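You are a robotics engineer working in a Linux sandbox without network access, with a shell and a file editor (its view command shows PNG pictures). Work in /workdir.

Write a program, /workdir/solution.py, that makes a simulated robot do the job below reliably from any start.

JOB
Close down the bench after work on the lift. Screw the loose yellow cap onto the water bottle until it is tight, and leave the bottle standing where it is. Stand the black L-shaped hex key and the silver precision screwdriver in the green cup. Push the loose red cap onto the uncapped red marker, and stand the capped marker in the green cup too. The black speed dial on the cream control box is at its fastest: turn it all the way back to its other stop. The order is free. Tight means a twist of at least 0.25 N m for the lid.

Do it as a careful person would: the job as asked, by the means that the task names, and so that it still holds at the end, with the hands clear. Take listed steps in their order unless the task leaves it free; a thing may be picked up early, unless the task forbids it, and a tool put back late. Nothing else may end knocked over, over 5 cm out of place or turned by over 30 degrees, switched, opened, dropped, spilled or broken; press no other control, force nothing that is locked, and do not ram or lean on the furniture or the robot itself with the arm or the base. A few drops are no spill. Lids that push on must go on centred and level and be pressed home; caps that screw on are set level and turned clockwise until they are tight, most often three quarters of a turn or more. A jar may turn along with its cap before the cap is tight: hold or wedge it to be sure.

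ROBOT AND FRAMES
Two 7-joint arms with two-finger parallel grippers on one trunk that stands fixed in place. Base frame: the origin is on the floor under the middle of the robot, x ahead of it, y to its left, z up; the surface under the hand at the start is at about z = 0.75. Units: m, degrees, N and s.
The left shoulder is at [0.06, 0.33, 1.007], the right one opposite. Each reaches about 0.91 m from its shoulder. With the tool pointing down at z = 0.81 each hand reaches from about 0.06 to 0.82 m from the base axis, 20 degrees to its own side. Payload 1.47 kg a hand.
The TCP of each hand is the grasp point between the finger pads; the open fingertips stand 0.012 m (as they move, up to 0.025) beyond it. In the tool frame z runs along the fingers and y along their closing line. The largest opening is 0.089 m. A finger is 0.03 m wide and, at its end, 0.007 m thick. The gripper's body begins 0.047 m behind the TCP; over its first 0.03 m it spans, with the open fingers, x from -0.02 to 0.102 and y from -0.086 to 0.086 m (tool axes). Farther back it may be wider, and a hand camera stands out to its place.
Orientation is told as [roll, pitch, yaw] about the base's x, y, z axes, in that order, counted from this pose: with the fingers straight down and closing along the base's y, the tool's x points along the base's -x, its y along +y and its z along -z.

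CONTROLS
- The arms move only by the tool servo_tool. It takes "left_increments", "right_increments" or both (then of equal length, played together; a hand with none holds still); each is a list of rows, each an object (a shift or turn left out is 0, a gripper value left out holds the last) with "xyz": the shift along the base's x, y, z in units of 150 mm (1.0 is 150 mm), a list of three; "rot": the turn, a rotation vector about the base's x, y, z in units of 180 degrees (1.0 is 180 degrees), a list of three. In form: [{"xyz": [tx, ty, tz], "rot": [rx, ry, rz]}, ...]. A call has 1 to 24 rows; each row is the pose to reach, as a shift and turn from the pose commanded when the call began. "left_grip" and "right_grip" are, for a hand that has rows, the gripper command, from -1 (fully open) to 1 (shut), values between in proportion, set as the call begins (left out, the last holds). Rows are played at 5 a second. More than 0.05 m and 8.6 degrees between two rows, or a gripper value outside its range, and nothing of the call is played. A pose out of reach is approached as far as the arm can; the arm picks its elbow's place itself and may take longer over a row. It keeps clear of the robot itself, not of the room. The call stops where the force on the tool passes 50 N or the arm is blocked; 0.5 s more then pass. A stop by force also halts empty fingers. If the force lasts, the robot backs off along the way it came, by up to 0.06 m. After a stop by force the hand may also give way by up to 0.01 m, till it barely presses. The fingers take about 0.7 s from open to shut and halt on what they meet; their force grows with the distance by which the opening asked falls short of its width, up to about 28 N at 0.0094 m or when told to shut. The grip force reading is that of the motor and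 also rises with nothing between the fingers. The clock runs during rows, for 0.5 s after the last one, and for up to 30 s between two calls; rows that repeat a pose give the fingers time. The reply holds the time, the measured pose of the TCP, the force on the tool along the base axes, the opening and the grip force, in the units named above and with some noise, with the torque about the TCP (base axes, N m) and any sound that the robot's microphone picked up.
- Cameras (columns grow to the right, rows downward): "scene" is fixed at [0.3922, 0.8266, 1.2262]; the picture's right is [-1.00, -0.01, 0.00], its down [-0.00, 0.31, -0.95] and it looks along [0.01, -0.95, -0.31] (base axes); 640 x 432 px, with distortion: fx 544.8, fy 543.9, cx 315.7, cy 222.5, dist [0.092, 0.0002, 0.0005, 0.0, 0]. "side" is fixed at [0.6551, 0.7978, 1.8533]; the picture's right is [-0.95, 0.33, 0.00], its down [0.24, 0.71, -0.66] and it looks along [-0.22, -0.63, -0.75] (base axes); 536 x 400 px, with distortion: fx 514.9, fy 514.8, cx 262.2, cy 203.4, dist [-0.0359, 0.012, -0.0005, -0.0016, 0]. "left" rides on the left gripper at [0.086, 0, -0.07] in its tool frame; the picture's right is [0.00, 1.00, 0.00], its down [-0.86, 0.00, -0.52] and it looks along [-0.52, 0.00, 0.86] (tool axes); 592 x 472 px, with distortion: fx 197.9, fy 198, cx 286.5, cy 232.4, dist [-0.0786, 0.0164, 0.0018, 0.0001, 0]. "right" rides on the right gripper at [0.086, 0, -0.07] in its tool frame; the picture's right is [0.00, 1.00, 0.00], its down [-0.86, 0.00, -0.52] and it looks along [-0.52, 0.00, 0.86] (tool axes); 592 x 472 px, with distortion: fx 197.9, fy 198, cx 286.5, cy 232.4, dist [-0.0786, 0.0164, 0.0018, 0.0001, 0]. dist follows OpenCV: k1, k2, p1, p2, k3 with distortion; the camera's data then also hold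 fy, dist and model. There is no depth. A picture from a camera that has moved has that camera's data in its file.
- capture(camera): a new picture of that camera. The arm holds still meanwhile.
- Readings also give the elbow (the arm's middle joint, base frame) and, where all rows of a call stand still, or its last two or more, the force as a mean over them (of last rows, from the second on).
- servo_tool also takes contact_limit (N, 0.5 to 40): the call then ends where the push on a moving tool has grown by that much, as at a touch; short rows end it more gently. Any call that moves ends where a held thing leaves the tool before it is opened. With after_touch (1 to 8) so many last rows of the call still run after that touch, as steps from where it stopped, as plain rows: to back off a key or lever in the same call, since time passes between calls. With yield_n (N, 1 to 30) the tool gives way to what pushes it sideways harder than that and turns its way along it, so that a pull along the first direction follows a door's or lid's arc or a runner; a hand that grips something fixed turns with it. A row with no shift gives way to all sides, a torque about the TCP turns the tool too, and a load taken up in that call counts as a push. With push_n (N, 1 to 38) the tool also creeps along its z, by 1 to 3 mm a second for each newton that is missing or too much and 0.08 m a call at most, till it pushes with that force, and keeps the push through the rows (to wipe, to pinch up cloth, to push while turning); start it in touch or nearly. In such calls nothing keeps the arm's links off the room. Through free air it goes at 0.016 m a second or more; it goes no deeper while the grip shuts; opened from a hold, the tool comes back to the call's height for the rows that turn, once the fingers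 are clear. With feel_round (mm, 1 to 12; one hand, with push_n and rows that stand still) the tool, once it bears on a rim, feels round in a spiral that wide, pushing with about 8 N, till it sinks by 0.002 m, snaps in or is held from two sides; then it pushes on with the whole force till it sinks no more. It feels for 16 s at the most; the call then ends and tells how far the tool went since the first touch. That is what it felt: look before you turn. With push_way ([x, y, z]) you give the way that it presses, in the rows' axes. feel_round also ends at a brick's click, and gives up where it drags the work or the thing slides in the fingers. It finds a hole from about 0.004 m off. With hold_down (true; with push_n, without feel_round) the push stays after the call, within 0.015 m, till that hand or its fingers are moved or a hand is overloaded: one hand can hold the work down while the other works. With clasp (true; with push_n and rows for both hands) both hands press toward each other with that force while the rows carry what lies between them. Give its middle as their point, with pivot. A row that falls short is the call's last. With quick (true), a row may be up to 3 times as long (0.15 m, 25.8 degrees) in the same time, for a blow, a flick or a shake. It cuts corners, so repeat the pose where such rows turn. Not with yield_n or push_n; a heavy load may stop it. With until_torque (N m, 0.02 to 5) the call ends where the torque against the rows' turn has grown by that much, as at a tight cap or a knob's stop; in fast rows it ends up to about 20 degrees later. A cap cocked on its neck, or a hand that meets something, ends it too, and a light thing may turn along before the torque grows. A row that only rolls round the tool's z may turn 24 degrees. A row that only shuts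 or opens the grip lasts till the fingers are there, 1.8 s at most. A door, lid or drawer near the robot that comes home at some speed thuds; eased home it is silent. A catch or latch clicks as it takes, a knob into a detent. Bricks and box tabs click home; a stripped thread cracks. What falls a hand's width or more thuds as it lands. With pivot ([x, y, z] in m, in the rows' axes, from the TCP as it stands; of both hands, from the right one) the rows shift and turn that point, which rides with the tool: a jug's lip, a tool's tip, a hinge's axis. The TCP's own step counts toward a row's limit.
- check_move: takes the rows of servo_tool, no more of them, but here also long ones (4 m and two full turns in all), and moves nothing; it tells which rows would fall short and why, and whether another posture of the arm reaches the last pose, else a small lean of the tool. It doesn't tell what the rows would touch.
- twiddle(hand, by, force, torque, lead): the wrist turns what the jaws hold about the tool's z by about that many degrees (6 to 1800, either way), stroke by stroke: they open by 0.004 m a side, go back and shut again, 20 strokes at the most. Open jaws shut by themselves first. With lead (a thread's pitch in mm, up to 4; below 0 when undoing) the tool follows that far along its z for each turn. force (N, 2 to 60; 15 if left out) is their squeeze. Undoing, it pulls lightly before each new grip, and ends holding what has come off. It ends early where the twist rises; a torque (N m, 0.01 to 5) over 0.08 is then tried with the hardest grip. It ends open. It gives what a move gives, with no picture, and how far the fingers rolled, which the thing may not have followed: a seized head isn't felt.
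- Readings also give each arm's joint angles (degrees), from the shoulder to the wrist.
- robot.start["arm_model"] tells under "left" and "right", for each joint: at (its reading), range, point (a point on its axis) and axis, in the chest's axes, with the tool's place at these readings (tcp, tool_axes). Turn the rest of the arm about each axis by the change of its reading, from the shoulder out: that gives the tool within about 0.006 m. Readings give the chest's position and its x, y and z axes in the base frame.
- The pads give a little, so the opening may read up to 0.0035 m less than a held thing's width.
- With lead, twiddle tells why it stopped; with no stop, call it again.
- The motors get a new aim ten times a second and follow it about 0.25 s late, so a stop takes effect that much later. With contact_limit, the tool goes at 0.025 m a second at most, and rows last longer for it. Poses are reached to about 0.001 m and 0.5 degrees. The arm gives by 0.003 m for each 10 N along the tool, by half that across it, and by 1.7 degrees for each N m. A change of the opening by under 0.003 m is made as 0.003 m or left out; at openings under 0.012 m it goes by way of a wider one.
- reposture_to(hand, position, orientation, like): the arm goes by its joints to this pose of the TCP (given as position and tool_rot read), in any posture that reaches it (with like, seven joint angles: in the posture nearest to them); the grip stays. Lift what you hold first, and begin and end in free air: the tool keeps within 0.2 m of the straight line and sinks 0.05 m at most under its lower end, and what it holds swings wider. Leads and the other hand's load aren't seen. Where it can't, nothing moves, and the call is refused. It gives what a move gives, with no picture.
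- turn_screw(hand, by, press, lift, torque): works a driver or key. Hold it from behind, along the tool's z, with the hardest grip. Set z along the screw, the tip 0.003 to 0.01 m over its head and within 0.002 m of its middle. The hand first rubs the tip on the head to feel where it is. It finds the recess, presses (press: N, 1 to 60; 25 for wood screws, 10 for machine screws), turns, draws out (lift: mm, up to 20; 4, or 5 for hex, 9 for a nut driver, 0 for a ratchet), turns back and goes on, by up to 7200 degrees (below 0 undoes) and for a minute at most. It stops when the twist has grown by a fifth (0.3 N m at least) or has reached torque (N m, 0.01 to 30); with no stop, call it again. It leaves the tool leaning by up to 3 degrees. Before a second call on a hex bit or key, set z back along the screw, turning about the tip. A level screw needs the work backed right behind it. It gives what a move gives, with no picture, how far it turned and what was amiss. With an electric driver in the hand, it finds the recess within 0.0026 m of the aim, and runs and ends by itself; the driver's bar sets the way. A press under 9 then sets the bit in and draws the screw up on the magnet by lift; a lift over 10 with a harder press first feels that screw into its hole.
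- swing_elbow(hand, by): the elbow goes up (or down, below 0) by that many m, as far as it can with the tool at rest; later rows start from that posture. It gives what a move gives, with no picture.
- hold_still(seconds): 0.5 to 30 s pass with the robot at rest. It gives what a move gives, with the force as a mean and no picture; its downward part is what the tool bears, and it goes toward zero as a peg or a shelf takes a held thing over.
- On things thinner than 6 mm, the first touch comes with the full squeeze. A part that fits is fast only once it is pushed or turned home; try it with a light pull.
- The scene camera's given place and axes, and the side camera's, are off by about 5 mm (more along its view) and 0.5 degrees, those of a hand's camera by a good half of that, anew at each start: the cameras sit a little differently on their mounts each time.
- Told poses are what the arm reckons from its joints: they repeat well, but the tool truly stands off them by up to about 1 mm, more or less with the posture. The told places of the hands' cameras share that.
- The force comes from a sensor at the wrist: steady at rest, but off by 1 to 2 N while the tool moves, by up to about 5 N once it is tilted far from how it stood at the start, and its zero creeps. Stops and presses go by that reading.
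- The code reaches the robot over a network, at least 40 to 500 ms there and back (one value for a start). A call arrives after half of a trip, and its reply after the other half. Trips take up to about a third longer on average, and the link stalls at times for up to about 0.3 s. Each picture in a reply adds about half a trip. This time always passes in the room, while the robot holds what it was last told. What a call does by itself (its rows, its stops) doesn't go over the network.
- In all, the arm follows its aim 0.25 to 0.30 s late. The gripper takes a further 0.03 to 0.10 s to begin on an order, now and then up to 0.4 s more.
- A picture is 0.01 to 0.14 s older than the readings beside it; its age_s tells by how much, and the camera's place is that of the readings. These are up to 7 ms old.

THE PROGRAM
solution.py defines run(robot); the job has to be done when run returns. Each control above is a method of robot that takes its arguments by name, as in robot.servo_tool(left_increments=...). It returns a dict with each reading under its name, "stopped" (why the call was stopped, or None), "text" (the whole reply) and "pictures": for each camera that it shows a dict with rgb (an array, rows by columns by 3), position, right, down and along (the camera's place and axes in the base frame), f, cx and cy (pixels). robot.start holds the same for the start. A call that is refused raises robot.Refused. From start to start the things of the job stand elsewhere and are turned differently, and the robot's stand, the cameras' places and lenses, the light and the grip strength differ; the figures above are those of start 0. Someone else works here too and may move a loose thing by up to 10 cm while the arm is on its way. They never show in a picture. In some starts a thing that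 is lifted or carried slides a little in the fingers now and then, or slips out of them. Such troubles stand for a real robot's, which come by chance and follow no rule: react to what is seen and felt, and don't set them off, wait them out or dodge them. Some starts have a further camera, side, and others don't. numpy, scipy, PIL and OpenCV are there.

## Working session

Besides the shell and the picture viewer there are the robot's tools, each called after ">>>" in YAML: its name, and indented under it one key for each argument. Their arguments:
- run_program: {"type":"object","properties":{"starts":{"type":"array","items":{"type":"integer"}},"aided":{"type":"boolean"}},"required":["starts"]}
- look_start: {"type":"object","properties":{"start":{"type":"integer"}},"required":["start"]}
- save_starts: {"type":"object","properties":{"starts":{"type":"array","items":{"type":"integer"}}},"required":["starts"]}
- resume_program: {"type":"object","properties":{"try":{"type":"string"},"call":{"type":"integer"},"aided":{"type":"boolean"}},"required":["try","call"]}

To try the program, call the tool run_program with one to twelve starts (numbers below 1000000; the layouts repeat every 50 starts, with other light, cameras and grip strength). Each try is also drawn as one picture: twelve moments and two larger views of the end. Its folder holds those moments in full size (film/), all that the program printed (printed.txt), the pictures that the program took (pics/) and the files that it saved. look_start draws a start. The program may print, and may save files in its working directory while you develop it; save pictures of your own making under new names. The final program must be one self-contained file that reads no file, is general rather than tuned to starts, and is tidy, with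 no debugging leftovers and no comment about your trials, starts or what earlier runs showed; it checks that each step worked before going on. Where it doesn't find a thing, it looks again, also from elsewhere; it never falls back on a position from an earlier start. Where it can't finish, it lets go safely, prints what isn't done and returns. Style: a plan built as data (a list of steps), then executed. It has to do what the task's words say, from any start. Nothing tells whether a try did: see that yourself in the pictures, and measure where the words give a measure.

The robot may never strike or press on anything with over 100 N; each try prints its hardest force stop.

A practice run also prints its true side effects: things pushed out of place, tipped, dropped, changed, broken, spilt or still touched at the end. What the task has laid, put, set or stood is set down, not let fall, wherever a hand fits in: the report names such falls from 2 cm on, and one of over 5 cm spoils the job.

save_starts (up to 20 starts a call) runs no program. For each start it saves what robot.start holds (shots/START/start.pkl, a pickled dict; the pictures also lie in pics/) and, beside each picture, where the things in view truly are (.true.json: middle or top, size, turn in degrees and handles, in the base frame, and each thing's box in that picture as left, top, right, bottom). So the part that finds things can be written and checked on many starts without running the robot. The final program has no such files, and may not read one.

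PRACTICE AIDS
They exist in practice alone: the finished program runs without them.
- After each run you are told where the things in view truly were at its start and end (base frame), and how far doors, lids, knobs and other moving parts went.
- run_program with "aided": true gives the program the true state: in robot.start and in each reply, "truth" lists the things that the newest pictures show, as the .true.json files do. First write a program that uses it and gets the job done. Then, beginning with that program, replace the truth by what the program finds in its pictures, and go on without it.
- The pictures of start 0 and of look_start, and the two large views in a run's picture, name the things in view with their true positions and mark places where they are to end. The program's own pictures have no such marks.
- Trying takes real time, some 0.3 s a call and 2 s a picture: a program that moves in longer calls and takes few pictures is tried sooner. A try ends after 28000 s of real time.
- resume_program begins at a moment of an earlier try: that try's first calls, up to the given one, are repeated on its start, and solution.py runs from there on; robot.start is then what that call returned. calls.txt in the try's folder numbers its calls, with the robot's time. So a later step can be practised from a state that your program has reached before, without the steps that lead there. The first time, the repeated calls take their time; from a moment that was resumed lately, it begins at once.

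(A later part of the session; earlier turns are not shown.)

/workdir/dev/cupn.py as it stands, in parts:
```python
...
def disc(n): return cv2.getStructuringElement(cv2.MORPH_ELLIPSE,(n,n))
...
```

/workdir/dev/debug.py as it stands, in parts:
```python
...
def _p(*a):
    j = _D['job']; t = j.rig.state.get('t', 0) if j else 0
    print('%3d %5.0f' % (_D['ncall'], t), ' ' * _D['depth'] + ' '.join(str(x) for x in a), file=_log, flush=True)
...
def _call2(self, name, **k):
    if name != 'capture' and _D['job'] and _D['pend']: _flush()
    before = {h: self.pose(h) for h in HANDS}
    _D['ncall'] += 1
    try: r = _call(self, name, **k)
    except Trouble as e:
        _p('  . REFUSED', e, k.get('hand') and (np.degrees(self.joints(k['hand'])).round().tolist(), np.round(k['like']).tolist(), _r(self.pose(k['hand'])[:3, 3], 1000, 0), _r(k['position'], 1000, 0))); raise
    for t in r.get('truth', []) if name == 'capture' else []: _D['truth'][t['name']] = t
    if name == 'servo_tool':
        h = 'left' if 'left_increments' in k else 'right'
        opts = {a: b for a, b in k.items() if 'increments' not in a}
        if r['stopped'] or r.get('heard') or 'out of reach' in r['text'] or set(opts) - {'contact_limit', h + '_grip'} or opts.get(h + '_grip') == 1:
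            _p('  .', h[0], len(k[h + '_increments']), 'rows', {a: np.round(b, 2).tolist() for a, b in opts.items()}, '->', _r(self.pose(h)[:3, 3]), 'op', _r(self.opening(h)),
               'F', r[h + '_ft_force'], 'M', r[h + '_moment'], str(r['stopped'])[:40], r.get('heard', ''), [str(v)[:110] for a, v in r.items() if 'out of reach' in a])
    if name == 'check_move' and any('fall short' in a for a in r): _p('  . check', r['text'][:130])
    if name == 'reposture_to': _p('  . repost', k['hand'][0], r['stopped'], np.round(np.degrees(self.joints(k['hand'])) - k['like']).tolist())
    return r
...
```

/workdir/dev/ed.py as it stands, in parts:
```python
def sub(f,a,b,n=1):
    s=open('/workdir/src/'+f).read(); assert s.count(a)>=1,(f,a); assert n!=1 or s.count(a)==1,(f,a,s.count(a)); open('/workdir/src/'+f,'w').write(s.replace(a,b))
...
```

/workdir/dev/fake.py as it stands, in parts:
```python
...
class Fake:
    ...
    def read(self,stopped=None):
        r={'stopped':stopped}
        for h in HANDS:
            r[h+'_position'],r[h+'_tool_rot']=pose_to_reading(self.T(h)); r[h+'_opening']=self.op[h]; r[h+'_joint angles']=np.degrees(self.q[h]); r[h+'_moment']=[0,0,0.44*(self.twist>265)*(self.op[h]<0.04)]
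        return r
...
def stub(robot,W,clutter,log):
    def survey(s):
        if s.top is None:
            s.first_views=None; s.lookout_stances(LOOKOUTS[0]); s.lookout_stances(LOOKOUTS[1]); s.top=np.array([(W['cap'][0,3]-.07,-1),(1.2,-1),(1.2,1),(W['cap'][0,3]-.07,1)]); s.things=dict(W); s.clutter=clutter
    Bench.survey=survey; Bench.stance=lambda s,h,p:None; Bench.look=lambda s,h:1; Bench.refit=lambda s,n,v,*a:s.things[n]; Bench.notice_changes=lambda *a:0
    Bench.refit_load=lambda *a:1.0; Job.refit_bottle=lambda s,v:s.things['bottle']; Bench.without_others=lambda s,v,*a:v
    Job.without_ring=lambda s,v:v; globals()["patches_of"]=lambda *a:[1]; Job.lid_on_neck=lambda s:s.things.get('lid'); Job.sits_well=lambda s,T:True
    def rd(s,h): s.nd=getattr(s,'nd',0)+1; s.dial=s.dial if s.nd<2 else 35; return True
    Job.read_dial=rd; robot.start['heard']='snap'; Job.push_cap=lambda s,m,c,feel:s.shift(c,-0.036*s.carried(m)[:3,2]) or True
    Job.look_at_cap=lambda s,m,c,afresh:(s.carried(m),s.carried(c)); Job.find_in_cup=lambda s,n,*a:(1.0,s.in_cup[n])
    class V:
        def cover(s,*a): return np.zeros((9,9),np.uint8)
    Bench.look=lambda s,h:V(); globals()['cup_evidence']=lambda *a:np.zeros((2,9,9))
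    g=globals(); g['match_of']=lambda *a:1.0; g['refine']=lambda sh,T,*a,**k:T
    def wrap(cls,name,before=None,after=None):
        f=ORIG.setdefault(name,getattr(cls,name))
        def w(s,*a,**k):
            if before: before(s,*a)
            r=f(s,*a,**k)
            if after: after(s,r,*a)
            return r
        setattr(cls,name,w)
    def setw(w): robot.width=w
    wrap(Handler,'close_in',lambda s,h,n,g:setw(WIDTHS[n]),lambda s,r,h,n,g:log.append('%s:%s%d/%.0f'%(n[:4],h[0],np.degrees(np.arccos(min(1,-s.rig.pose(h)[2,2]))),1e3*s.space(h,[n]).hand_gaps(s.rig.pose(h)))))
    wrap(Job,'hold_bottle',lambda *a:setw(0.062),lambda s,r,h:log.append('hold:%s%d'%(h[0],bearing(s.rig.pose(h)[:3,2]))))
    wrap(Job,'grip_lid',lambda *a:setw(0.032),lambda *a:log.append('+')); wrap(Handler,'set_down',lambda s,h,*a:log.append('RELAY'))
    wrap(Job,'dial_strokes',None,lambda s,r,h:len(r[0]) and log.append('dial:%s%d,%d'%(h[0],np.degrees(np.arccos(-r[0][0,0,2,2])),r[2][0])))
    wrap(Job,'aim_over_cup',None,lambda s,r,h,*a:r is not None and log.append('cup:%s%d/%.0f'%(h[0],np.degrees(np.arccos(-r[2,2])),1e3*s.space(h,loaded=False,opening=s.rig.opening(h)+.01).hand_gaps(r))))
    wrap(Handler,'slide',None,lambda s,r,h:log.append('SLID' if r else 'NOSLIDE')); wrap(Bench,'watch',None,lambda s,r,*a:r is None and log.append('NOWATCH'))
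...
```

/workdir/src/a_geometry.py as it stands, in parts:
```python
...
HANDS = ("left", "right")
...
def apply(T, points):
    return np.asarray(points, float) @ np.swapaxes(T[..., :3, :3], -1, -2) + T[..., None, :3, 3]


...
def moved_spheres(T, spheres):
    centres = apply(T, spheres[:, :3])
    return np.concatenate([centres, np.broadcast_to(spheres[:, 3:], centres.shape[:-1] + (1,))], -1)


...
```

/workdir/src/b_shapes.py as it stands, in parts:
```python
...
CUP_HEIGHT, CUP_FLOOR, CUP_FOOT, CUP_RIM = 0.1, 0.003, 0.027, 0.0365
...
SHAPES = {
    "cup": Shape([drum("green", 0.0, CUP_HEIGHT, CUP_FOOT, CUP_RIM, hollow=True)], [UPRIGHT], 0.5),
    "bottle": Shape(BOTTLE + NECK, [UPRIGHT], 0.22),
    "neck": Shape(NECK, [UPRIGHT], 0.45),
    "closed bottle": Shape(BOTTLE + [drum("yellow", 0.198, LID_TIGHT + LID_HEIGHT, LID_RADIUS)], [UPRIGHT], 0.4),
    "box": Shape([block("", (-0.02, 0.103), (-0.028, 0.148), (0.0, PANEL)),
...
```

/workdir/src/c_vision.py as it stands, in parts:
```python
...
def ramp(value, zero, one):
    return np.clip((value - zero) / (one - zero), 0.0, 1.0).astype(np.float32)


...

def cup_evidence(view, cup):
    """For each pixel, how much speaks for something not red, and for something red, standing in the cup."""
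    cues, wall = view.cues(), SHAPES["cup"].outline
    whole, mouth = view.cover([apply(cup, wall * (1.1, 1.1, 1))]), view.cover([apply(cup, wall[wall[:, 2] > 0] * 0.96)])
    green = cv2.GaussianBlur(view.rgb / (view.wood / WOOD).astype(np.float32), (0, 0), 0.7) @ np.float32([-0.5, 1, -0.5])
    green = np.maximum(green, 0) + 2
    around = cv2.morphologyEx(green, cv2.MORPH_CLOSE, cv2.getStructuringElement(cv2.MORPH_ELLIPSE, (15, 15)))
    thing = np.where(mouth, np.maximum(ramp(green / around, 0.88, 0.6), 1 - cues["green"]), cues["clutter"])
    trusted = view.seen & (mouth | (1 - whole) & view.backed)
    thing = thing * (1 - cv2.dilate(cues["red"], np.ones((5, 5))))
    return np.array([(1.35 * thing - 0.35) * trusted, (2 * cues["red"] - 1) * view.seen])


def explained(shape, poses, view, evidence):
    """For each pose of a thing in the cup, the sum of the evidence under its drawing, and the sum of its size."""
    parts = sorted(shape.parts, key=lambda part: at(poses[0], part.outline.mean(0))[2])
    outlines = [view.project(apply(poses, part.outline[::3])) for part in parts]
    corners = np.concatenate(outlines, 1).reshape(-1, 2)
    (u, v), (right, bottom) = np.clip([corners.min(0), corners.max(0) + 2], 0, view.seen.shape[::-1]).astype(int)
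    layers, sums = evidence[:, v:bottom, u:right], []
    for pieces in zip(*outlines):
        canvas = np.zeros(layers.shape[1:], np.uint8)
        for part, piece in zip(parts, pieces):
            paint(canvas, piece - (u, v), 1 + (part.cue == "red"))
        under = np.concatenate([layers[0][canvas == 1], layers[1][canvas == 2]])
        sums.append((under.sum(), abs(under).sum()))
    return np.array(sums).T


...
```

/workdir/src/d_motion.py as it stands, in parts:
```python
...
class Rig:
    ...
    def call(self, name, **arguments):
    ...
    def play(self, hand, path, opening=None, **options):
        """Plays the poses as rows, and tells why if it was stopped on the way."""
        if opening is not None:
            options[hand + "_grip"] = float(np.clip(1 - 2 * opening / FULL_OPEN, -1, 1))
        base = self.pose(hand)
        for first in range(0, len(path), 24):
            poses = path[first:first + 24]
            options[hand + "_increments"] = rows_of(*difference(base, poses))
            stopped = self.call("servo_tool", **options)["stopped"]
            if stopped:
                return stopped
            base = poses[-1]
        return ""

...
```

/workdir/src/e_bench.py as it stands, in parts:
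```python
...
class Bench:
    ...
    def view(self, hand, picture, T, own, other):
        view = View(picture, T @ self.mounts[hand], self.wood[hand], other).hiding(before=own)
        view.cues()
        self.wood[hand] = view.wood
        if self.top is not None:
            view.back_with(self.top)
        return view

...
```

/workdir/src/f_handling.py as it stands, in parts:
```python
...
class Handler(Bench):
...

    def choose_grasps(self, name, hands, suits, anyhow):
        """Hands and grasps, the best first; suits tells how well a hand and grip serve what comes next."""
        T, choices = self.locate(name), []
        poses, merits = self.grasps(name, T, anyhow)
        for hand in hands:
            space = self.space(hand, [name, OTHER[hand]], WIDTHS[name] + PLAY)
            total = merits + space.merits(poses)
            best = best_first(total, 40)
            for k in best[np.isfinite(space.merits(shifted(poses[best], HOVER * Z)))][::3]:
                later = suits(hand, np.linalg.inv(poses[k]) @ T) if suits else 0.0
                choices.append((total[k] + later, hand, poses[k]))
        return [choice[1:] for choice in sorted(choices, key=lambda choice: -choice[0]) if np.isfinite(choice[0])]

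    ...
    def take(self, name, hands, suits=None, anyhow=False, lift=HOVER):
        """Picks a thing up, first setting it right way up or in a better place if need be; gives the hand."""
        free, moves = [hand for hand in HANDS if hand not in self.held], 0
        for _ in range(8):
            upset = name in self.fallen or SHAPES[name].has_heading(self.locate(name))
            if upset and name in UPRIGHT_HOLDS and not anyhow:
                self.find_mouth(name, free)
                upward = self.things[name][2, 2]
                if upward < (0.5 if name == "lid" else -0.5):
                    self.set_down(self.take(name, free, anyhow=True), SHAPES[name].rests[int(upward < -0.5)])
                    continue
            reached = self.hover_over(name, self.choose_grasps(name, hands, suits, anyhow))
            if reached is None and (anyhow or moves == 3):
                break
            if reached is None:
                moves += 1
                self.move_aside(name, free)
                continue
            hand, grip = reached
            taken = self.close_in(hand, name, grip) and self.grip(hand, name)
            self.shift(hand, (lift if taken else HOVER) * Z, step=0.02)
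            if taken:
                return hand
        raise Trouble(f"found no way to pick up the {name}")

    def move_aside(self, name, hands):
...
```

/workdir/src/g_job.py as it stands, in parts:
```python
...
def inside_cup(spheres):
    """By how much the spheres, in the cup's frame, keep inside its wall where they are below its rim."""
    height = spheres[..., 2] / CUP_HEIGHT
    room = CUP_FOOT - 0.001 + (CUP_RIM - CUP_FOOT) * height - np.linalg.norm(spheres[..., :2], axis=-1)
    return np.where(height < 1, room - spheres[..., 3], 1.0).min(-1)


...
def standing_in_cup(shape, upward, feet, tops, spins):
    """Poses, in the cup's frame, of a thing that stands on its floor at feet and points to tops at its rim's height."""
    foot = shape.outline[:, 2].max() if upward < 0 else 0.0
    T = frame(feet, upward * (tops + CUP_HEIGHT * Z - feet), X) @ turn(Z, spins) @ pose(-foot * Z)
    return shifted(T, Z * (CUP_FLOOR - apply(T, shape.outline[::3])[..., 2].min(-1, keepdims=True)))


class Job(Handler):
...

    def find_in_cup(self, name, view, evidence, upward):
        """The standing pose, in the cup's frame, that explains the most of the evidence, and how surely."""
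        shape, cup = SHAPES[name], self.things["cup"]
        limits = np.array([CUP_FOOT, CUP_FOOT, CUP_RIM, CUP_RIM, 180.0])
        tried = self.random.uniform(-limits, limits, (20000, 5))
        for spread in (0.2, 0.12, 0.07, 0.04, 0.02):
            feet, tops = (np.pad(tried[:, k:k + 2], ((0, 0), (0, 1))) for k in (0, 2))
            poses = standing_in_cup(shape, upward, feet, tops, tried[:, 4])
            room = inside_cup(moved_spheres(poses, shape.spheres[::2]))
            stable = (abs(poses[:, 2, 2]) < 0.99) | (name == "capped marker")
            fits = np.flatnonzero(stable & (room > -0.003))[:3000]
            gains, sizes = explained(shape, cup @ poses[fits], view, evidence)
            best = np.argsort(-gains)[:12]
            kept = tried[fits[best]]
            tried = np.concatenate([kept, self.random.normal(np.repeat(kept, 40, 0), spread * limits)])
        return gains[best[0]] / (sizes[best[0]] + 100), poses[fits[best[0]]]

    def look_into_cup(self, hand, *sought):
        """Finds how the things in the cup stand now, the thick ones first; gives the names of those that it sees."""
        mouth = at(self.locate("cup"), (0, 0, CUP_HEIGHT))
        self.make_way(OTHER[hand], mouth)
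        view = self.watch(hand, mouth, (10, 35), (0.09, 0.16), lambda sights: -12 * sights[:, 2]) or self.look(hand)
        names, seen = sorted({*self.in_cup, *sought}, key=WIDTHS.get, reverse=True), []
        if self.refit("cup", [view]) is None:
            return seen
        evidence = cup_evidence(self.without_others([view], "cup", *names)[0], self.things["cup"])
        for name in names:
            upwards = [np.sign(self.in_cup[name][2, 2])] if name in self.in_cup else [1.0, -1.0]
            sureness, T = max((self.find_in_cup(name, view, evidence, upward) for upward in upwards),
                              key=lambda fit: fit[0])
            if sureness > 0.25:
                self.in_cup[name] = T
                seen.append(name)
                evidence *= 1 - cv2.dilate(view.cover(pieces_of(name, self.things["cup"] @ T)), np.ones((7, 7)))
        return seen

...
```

```bash
cd /workdir && cat > dev/e1.py <<'EOF'
exec(open('dev/ed.py').read())
s=open('src/c_vision.py').read()
i=s.index('def cup_evidence'); j=s.index('def explained')
s=s[:i]+'''def disc(size):
    return cv2.getStructuringElement(cv2.MORPH_ELLIPSE, (size, size))


def cup_evidence(view, cup):
    """For each pixel, how much speaks for something thin and dark, something pale, and something red in the cup."""
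    cues, wall = view.cues(), SHAPES["cup"].outline
    mouth, floor, middle = (view.cover([apply(cup, wall[(wall[:, 2] > 0) == at_rim] * (scale, scale, 1))])
                            for at_rim, scale in ((True, 0.94), (False, 1.12), (False, 0.68)))
    crease, outside = floor - middle, view.backed & 1 - view.cover([apply(cup, wall * (1.1, 1.1, 1))])
    if not (mouth.any() and floor.any()):
        return np.zeros((3,) + mouth.shape)
    r, g, b = np.moveaxis(np.log(cv2.GaussianBlur(view.rgb.astype(np.float32), (0, 0), 0.9) + 6), 2, 0)
    pale = ramp(r - np.median(r[mouth > 0]), 0.2, 0.6) * (1 - 0.7 * cues["green"])
    glare = cv2.dilate((pale > 0.5).astype(np.uint8), disc(3))
    darker, greyer = (cv2.morphologyEx(layer, cv2.MORPH_BLACKHAT, disc(11))
                      for layer in (np.where(glare, np.median(g[floor > 0]), g), g - (r + b) / 2))
    dark = 2 * np.maximum(ramp(darker, 0.07, 0.2) * (1 - glare), ramp(greyer, 0.1, 0.25)) - 1
    busy = ramp(cv2.blur(cv2.morphologyEx(g, cv2.MORPH_GRADIENT, disc(3)), (5, 5)), 0.12, 0.3)
    pale = 2 * np.where(mouth, np.maximum(pale, busy * (0.5 - 0.25 * crease)), cues["clutter"]) - (1 - 0.8 * floor)
    not_red = 1 - cv2.dilate(cues["red"], np.ones((5, 5)))
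    return view.seen * np.array([np.minimum(dark, 1 - 0.8 * crease) * mouth * not_red,
                                 pale * (mouth | outside) * not_red, 2 * cues["red"] - 1])


'''+s[j:]
open('src/c_vision.py','w').write(s)
s=open('src/g_job.py').read()
i=s.index('    def find_in_cup'); j=s.index('    def look_into_cup')
s=s[:i]+'''    def find_in_cup(self, name, view, evidence, upward):
        """The pose, in the cup's frame, upright or against the wall, that explains the most evidence; how surely."""
        shape, cup, last = SHAPES[name], self.things["cup"], self.in_cup.get(name)
        limits = np.array([CUP_FOOT, CUP_FOOT, CUP_RIM, CUP_RIM, 180.0])
        tried = self.random.uniform(-limits, limits, (30000, 5))
        tried[::20, 2:4] = tried[::20, :2]
        for spread in (0.2, 0.12, 0.07, 0.04, 0.02):
            feet, tops = (np.pad(tried[:, k:k + 2], ((0, 0), (0, 1))) for k in (0, 2))
            poses = standing_in_cup(shape, upward, feet, tops, tried[:, 4])
            spheres = moved_spheres(poses, shape.spheres[::2])
            leans = inside_cup(np.where(spheres[..., 2:3] > 0.05, spheres, 1.0)) < 0.005
            upright = (abs(poses[:, 2, 2]) > 0.998) & shape.round
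            fits = np.flatnonzero((leans | upright) & (inside_cup(spheres) > -0.003))[:3000]
            gains, sizes = explained(shape, cup @ poses[fits], view, evidence[[int(name != "key"), 2]])
            moved = 0.0 if last is None else np.linalg.norm(
                spheres[fits] - moved_spheres(last, shape.spheres[::2]), axis=-1).mean(-1)
            best = np.argsort(2000 * np.minimum(moved, 0.015) - gains)[:12]
            kept = tried[fits[best]]
            tried = np.concatenate([kept, self.random.normal(np.repeat(kept, 40, 0), spread * limits)])
        return gains[best[0]] / (sizes[best[0]] + 100), poses[fits[best[0]]]

'''+s[j:]
open('src/g_job.py','w').write(s)
sub('d_motion.py','''            stopped = self.call("servo_tool", **options)["stopped"]
''','''            reply = self.call("servo_tool", **options)
            stopped = reply["stopped"] or next((note for note in reply if "leant on something" in note), "")
''')
sub('f_handling.py','''    def choose_grasps(self, name, hands, suits, anyhow):
        """Hands and grasps, the best first; suits tells how well a hand and grip serve what comes next."""''','''    def choose_grasps(self, name, hands, suits, anyhow, failed):
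        """Hands and grasps, the best first; suits tells how well a hand and grip serve what comes next."""''')
sub('f_handling.py','''                choices.append((total[k] + later, hand, poses[k]))''','''                choices.append((total[k] + later - failed.count(hand), hand, poses[k]))''')
sub('f_handling.py','''free, moves = [hand for hand in HANDS if hand not in self.held], 0''','''free, failed, moves = [hand for hand in HANDS if hand not in self.held], [], 0''')
sub('f_handling.py','''self.choose_grasps(name, hands, suits, anyhow))''','''self.choose_grasps(name, hands, suits, anyhow, failed))''')
sub('f_handling.py','''            if taken:
                return hand
''','''            if taken:
                return hand
            failed.append(hand)
''')
EOF
python dev/e1.py; grep -n "getStructuringElement" src/*.py; sed -i "s/globals()\['cup_evidence'\]=lambda \*a:np.zeros((2,9,9))/globals()['cup_evidence']=lambda *a:np.zeros((3,9,9))/" dev/fake.py; python dev/cupe.py; python - <<'EOF'
s=open('/workdir/dev/debug.py').read()
s=s.replace("""if r['stopped'] or r.get('heard') or""","""for a in r:
            if 'leant' in a: _p('LEANT', a)
        if r['stopped'] or r.get('heard') or""")
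open('/workdir/dev/debug.py','w').write(s)
EOF
sed -i 's/TROUBLE\\|CRASH/TROUBLE\\|LEANT\\|CRASH/' dev/S; W=140 dev/L 027_start21 "stand_in_cup key" 70 | grep -v "refit [kmsc][eacp][yrp]\|close_in\|gap \|cap in"
```

```text
src/c_vision.py:429:    return cv2.getStructuringElement(cv2.MORPH_ELLIPSE, (size, size))
66
(1, 'key') n 22 med 2.7 mm 3.9 deg mean 3.5 >6mm 3 unseen 0
(2, 'key') n 22 med 2.0 mm 5.3 deg mean 3.9 >6mm 4 unseen 0
(2, 'screwdriver') n 21 med 2.2 mm 3.6 deg mean 2.7 >6mm 2 unseen 0
(3, 'key') n 22 med 5.1 mm 6.1 deg mean 6.8 >6mm 10 unseen 3
(3, 'screwdriver') n 22 med 2.3 mm 3.4 deg mean 3.3 >6mm 4 unseen 1
 96  205 stand_in_cup key
 96  205  take key
106  234  . l 8 rows {push_n: 3,push_way: [-0,-0,-1]} -> [518.8,245.1,778.5] op 12.4 F [-0.8,0.3,3.2] M [0,0.06,-0.03] 
107  240  . l 1 rows {left_grip: 1.0} -> [519,244.9,778.3] op 6.5 F [0.4,0.2,2.9] M [-0.04,0.03,-0.03] 
108  242  aim_over_cup left
112  249  load key match 0.72 at [579,120,929] err [-1,-1.6,0.6] tilt 7/84 grip [-21.8,-0.7,12.6] [0.71,0.01,0.7]
112  249  refit cup at [571,100,800] err [0.7,-0.4,0] tilt 0/0
118  265  check_in_cup key left
121  270  refit cup at [570,99,800] err [0.4,-1.6,0] tilt 0/0
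121  270  in cup key sure 0.49 at [561,94,803] err [-1.3,-9.7,1.6] tilt 21/106
121  270 stand_in_cup screwdriver
121  270  take screwdriver
132  302  . r 1 rows {right_grip: 1.0} -> [478.8,-199.2,780.9] op 16.0 F [0.4,0.1,0.2] M [-0.02,0.07,-0.04] 
133  303  aim_over_cup right
136  309  load screwdriver match 0.72 at [561,114,959] err [-0.8,2.2,1] tilt 5/85 grip [63.1,0.3,98.7] [-0.68,-0,-0.73]
136  309  refit cup at [570,99,800] err [-0.5,-2,0] tilt 0/0
138  313  . r 23 rows {cl: 3.0} -> [570.5,96.1,958.8] op 16.0 F [0.8,0.4,-0.5] M [-0.05,0.1,0.09] ST9 the force  []
139  315  aim_over_cup right
148  327  load screwdriver match 0.64 at [572,119,964] err [-0.8,2.5,6.2] tilt 10/79 grip [64.5,0.6,90.1] [-0.73,-0.01,-0.68]
148  327  refit cup at [570,100,800] err [0.4,0.4,0] tilt 0/0
151  338  . r 14 rows {cl: 2.0} -> [570.8,101.2,867.9] op 16.0 F [0.5,0.7,0.6] M [-0.05,0.06,0.03] ST10 the forc  []
154  342  check_in_cup screwdriver right
160  357  refit cup at [568,100,800] err [-0.1,0.8,0] tilt 0/0
160  357  in cup screwdriver sure 0.72 at [573,112,837] err [-4,3.8,0.3] tilt 16/90
160  357  in cup key sure 0.59 at [555,100,801] err [0.4,-0.7,1] tilt 27/111
160  357 cap_marker
160  357  take marker
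160  357  take marker
175  389  . l 1 rows {left_grip: 1.0} -> [463.2,49.8,778.2] op 17.7 F [0.4,-0.1,0.9] M [-0.04,0.09,0.01] 
176  391  set_down left
181  406  . l 16 rows {cl: 3.0} -> [492.6,-214.4,778.2] op 17.7 F [0.5,0.1,1] M [-0.01,0.07,0] ST16 the force  []
197  440  . r 1 rows {right_grip: 1.0} -> [519.8,-226.3,780.3] op 17.7 F [0.5,0.4,-0.1] M [-0.06,0.08,0.03] 
198  442  take cap
207  459  . l 1 rows {left_grip: 1.0} -> [370.7,209.4,798.2] op 18.0 F [0.8,0,1] M [-0.01,0.12,0] 
216  478  load marker match 0.83 at [526,239,888] err [0,2,1.5] dyaw -33.4 grip [-45.5,0,9.5] [0.97,0.01,0.25]
216  478  load cap match 0.87 at [544,349,915] err [1.7,-0.9,1] dyaw 17.2 grip [1.1,0.2,46.6] [0.02,-0,-1]
220  483  push_cap right left
222  491  . l 10 rows {push_n: 22,push_way: [-0.16,-0.96,-0.22]} -> [535.1,299.7,898.6] op 18.0 F [8,19.8,0.7] M [0.26,-0.08,0.05] None snap
224  491  load marker match 0.77 at [527,229,883] err [0.5,2.5,2] dyaw -32.5 grip [-45.4,0.2,11.5] [0.98,0,0.2]
224  491  load cap match 0.80 at [533,276,894] err [0.5,-1.7,0.5] dyaw 15.0 grip [0.2,0.5,46.9] [0.05,-0.01,-1]
224  491  keep_capped_marker right left
226  497 stand_in_cup capped marker
226  497  aim_over_cup left
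232  511  load capped marker match 0.50 at [562,81,995] err [-0.6,0.8,-0.1] tilt 4/2 grip [-2.2,1.1,135.6] [0.03,-0.01,-1]
232  511  refit cup at [568,99,800] err [0.4,-0.3,0] tilt 0/0
236  526  . l 14 rows {cl: 2.0} -> [565,76.2,889.6] op 18.0 F [0.7,0.1,1.7] M [-0.03,0.12,0] ST13 the force  []
239  530  check_in_cup capped marker left
243  540  refit cup at [571,92,800] err [-0.2,0.6,0] tilt 0/0
```

```bash
cd /workdir && ls && ls dev src && wc -l src/* && cat build.sh && ./build.sh dev && python -c "import ast;ast.parse(open('solution.py').read())"
```

```text
build.sh
dev
pics
runs
shots
solution.py
src
start0
dev:
L
S
base0.py
c_vision_old.py
cal.py
cal2.py
cal3.py
cal4.py
carve.py
carve2.py
carve3.py
carved.pkl
cupcases.pkl
cupe.py
cupn.py
cupv.py
cupx.py
debug.py
e1.py
e2.py
e3.py
ed.py
ev.py
exp_head.py
f1.txt
f2.txt
fake.py
kin.py
loads.py
m.png
m2.png
mont.py
off.py
rect.py
rig0.py
sheet.png
sheet.py
surv.py
t1.py
t2.py
t3.py
t4.py
tab.py
v1.py
v2.py
v3.py
v4.py

src:
a_geometry.py
b_shapes.py
c_vision.py
d_motion.py
e_bench.py
f_handling.py
g_job.py
   234 src/a_geometry.py
   104 src/b_shapes.py
   510 src/c_vision.py
   233 src/d_motion.py
   293 src/e_bench.py
   228 src/f_handling.py
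   628 src/g_job.py
  2230 total
#!/bin/bash
# build.sh [dev]
cd /workdir; cat src/[a-z]_*.py > solution.py; [ "$1" = dev ] && cat dev/debug.py >> solution.py; python -c "import ast;ast.parse(open('solution.py').read())"
```

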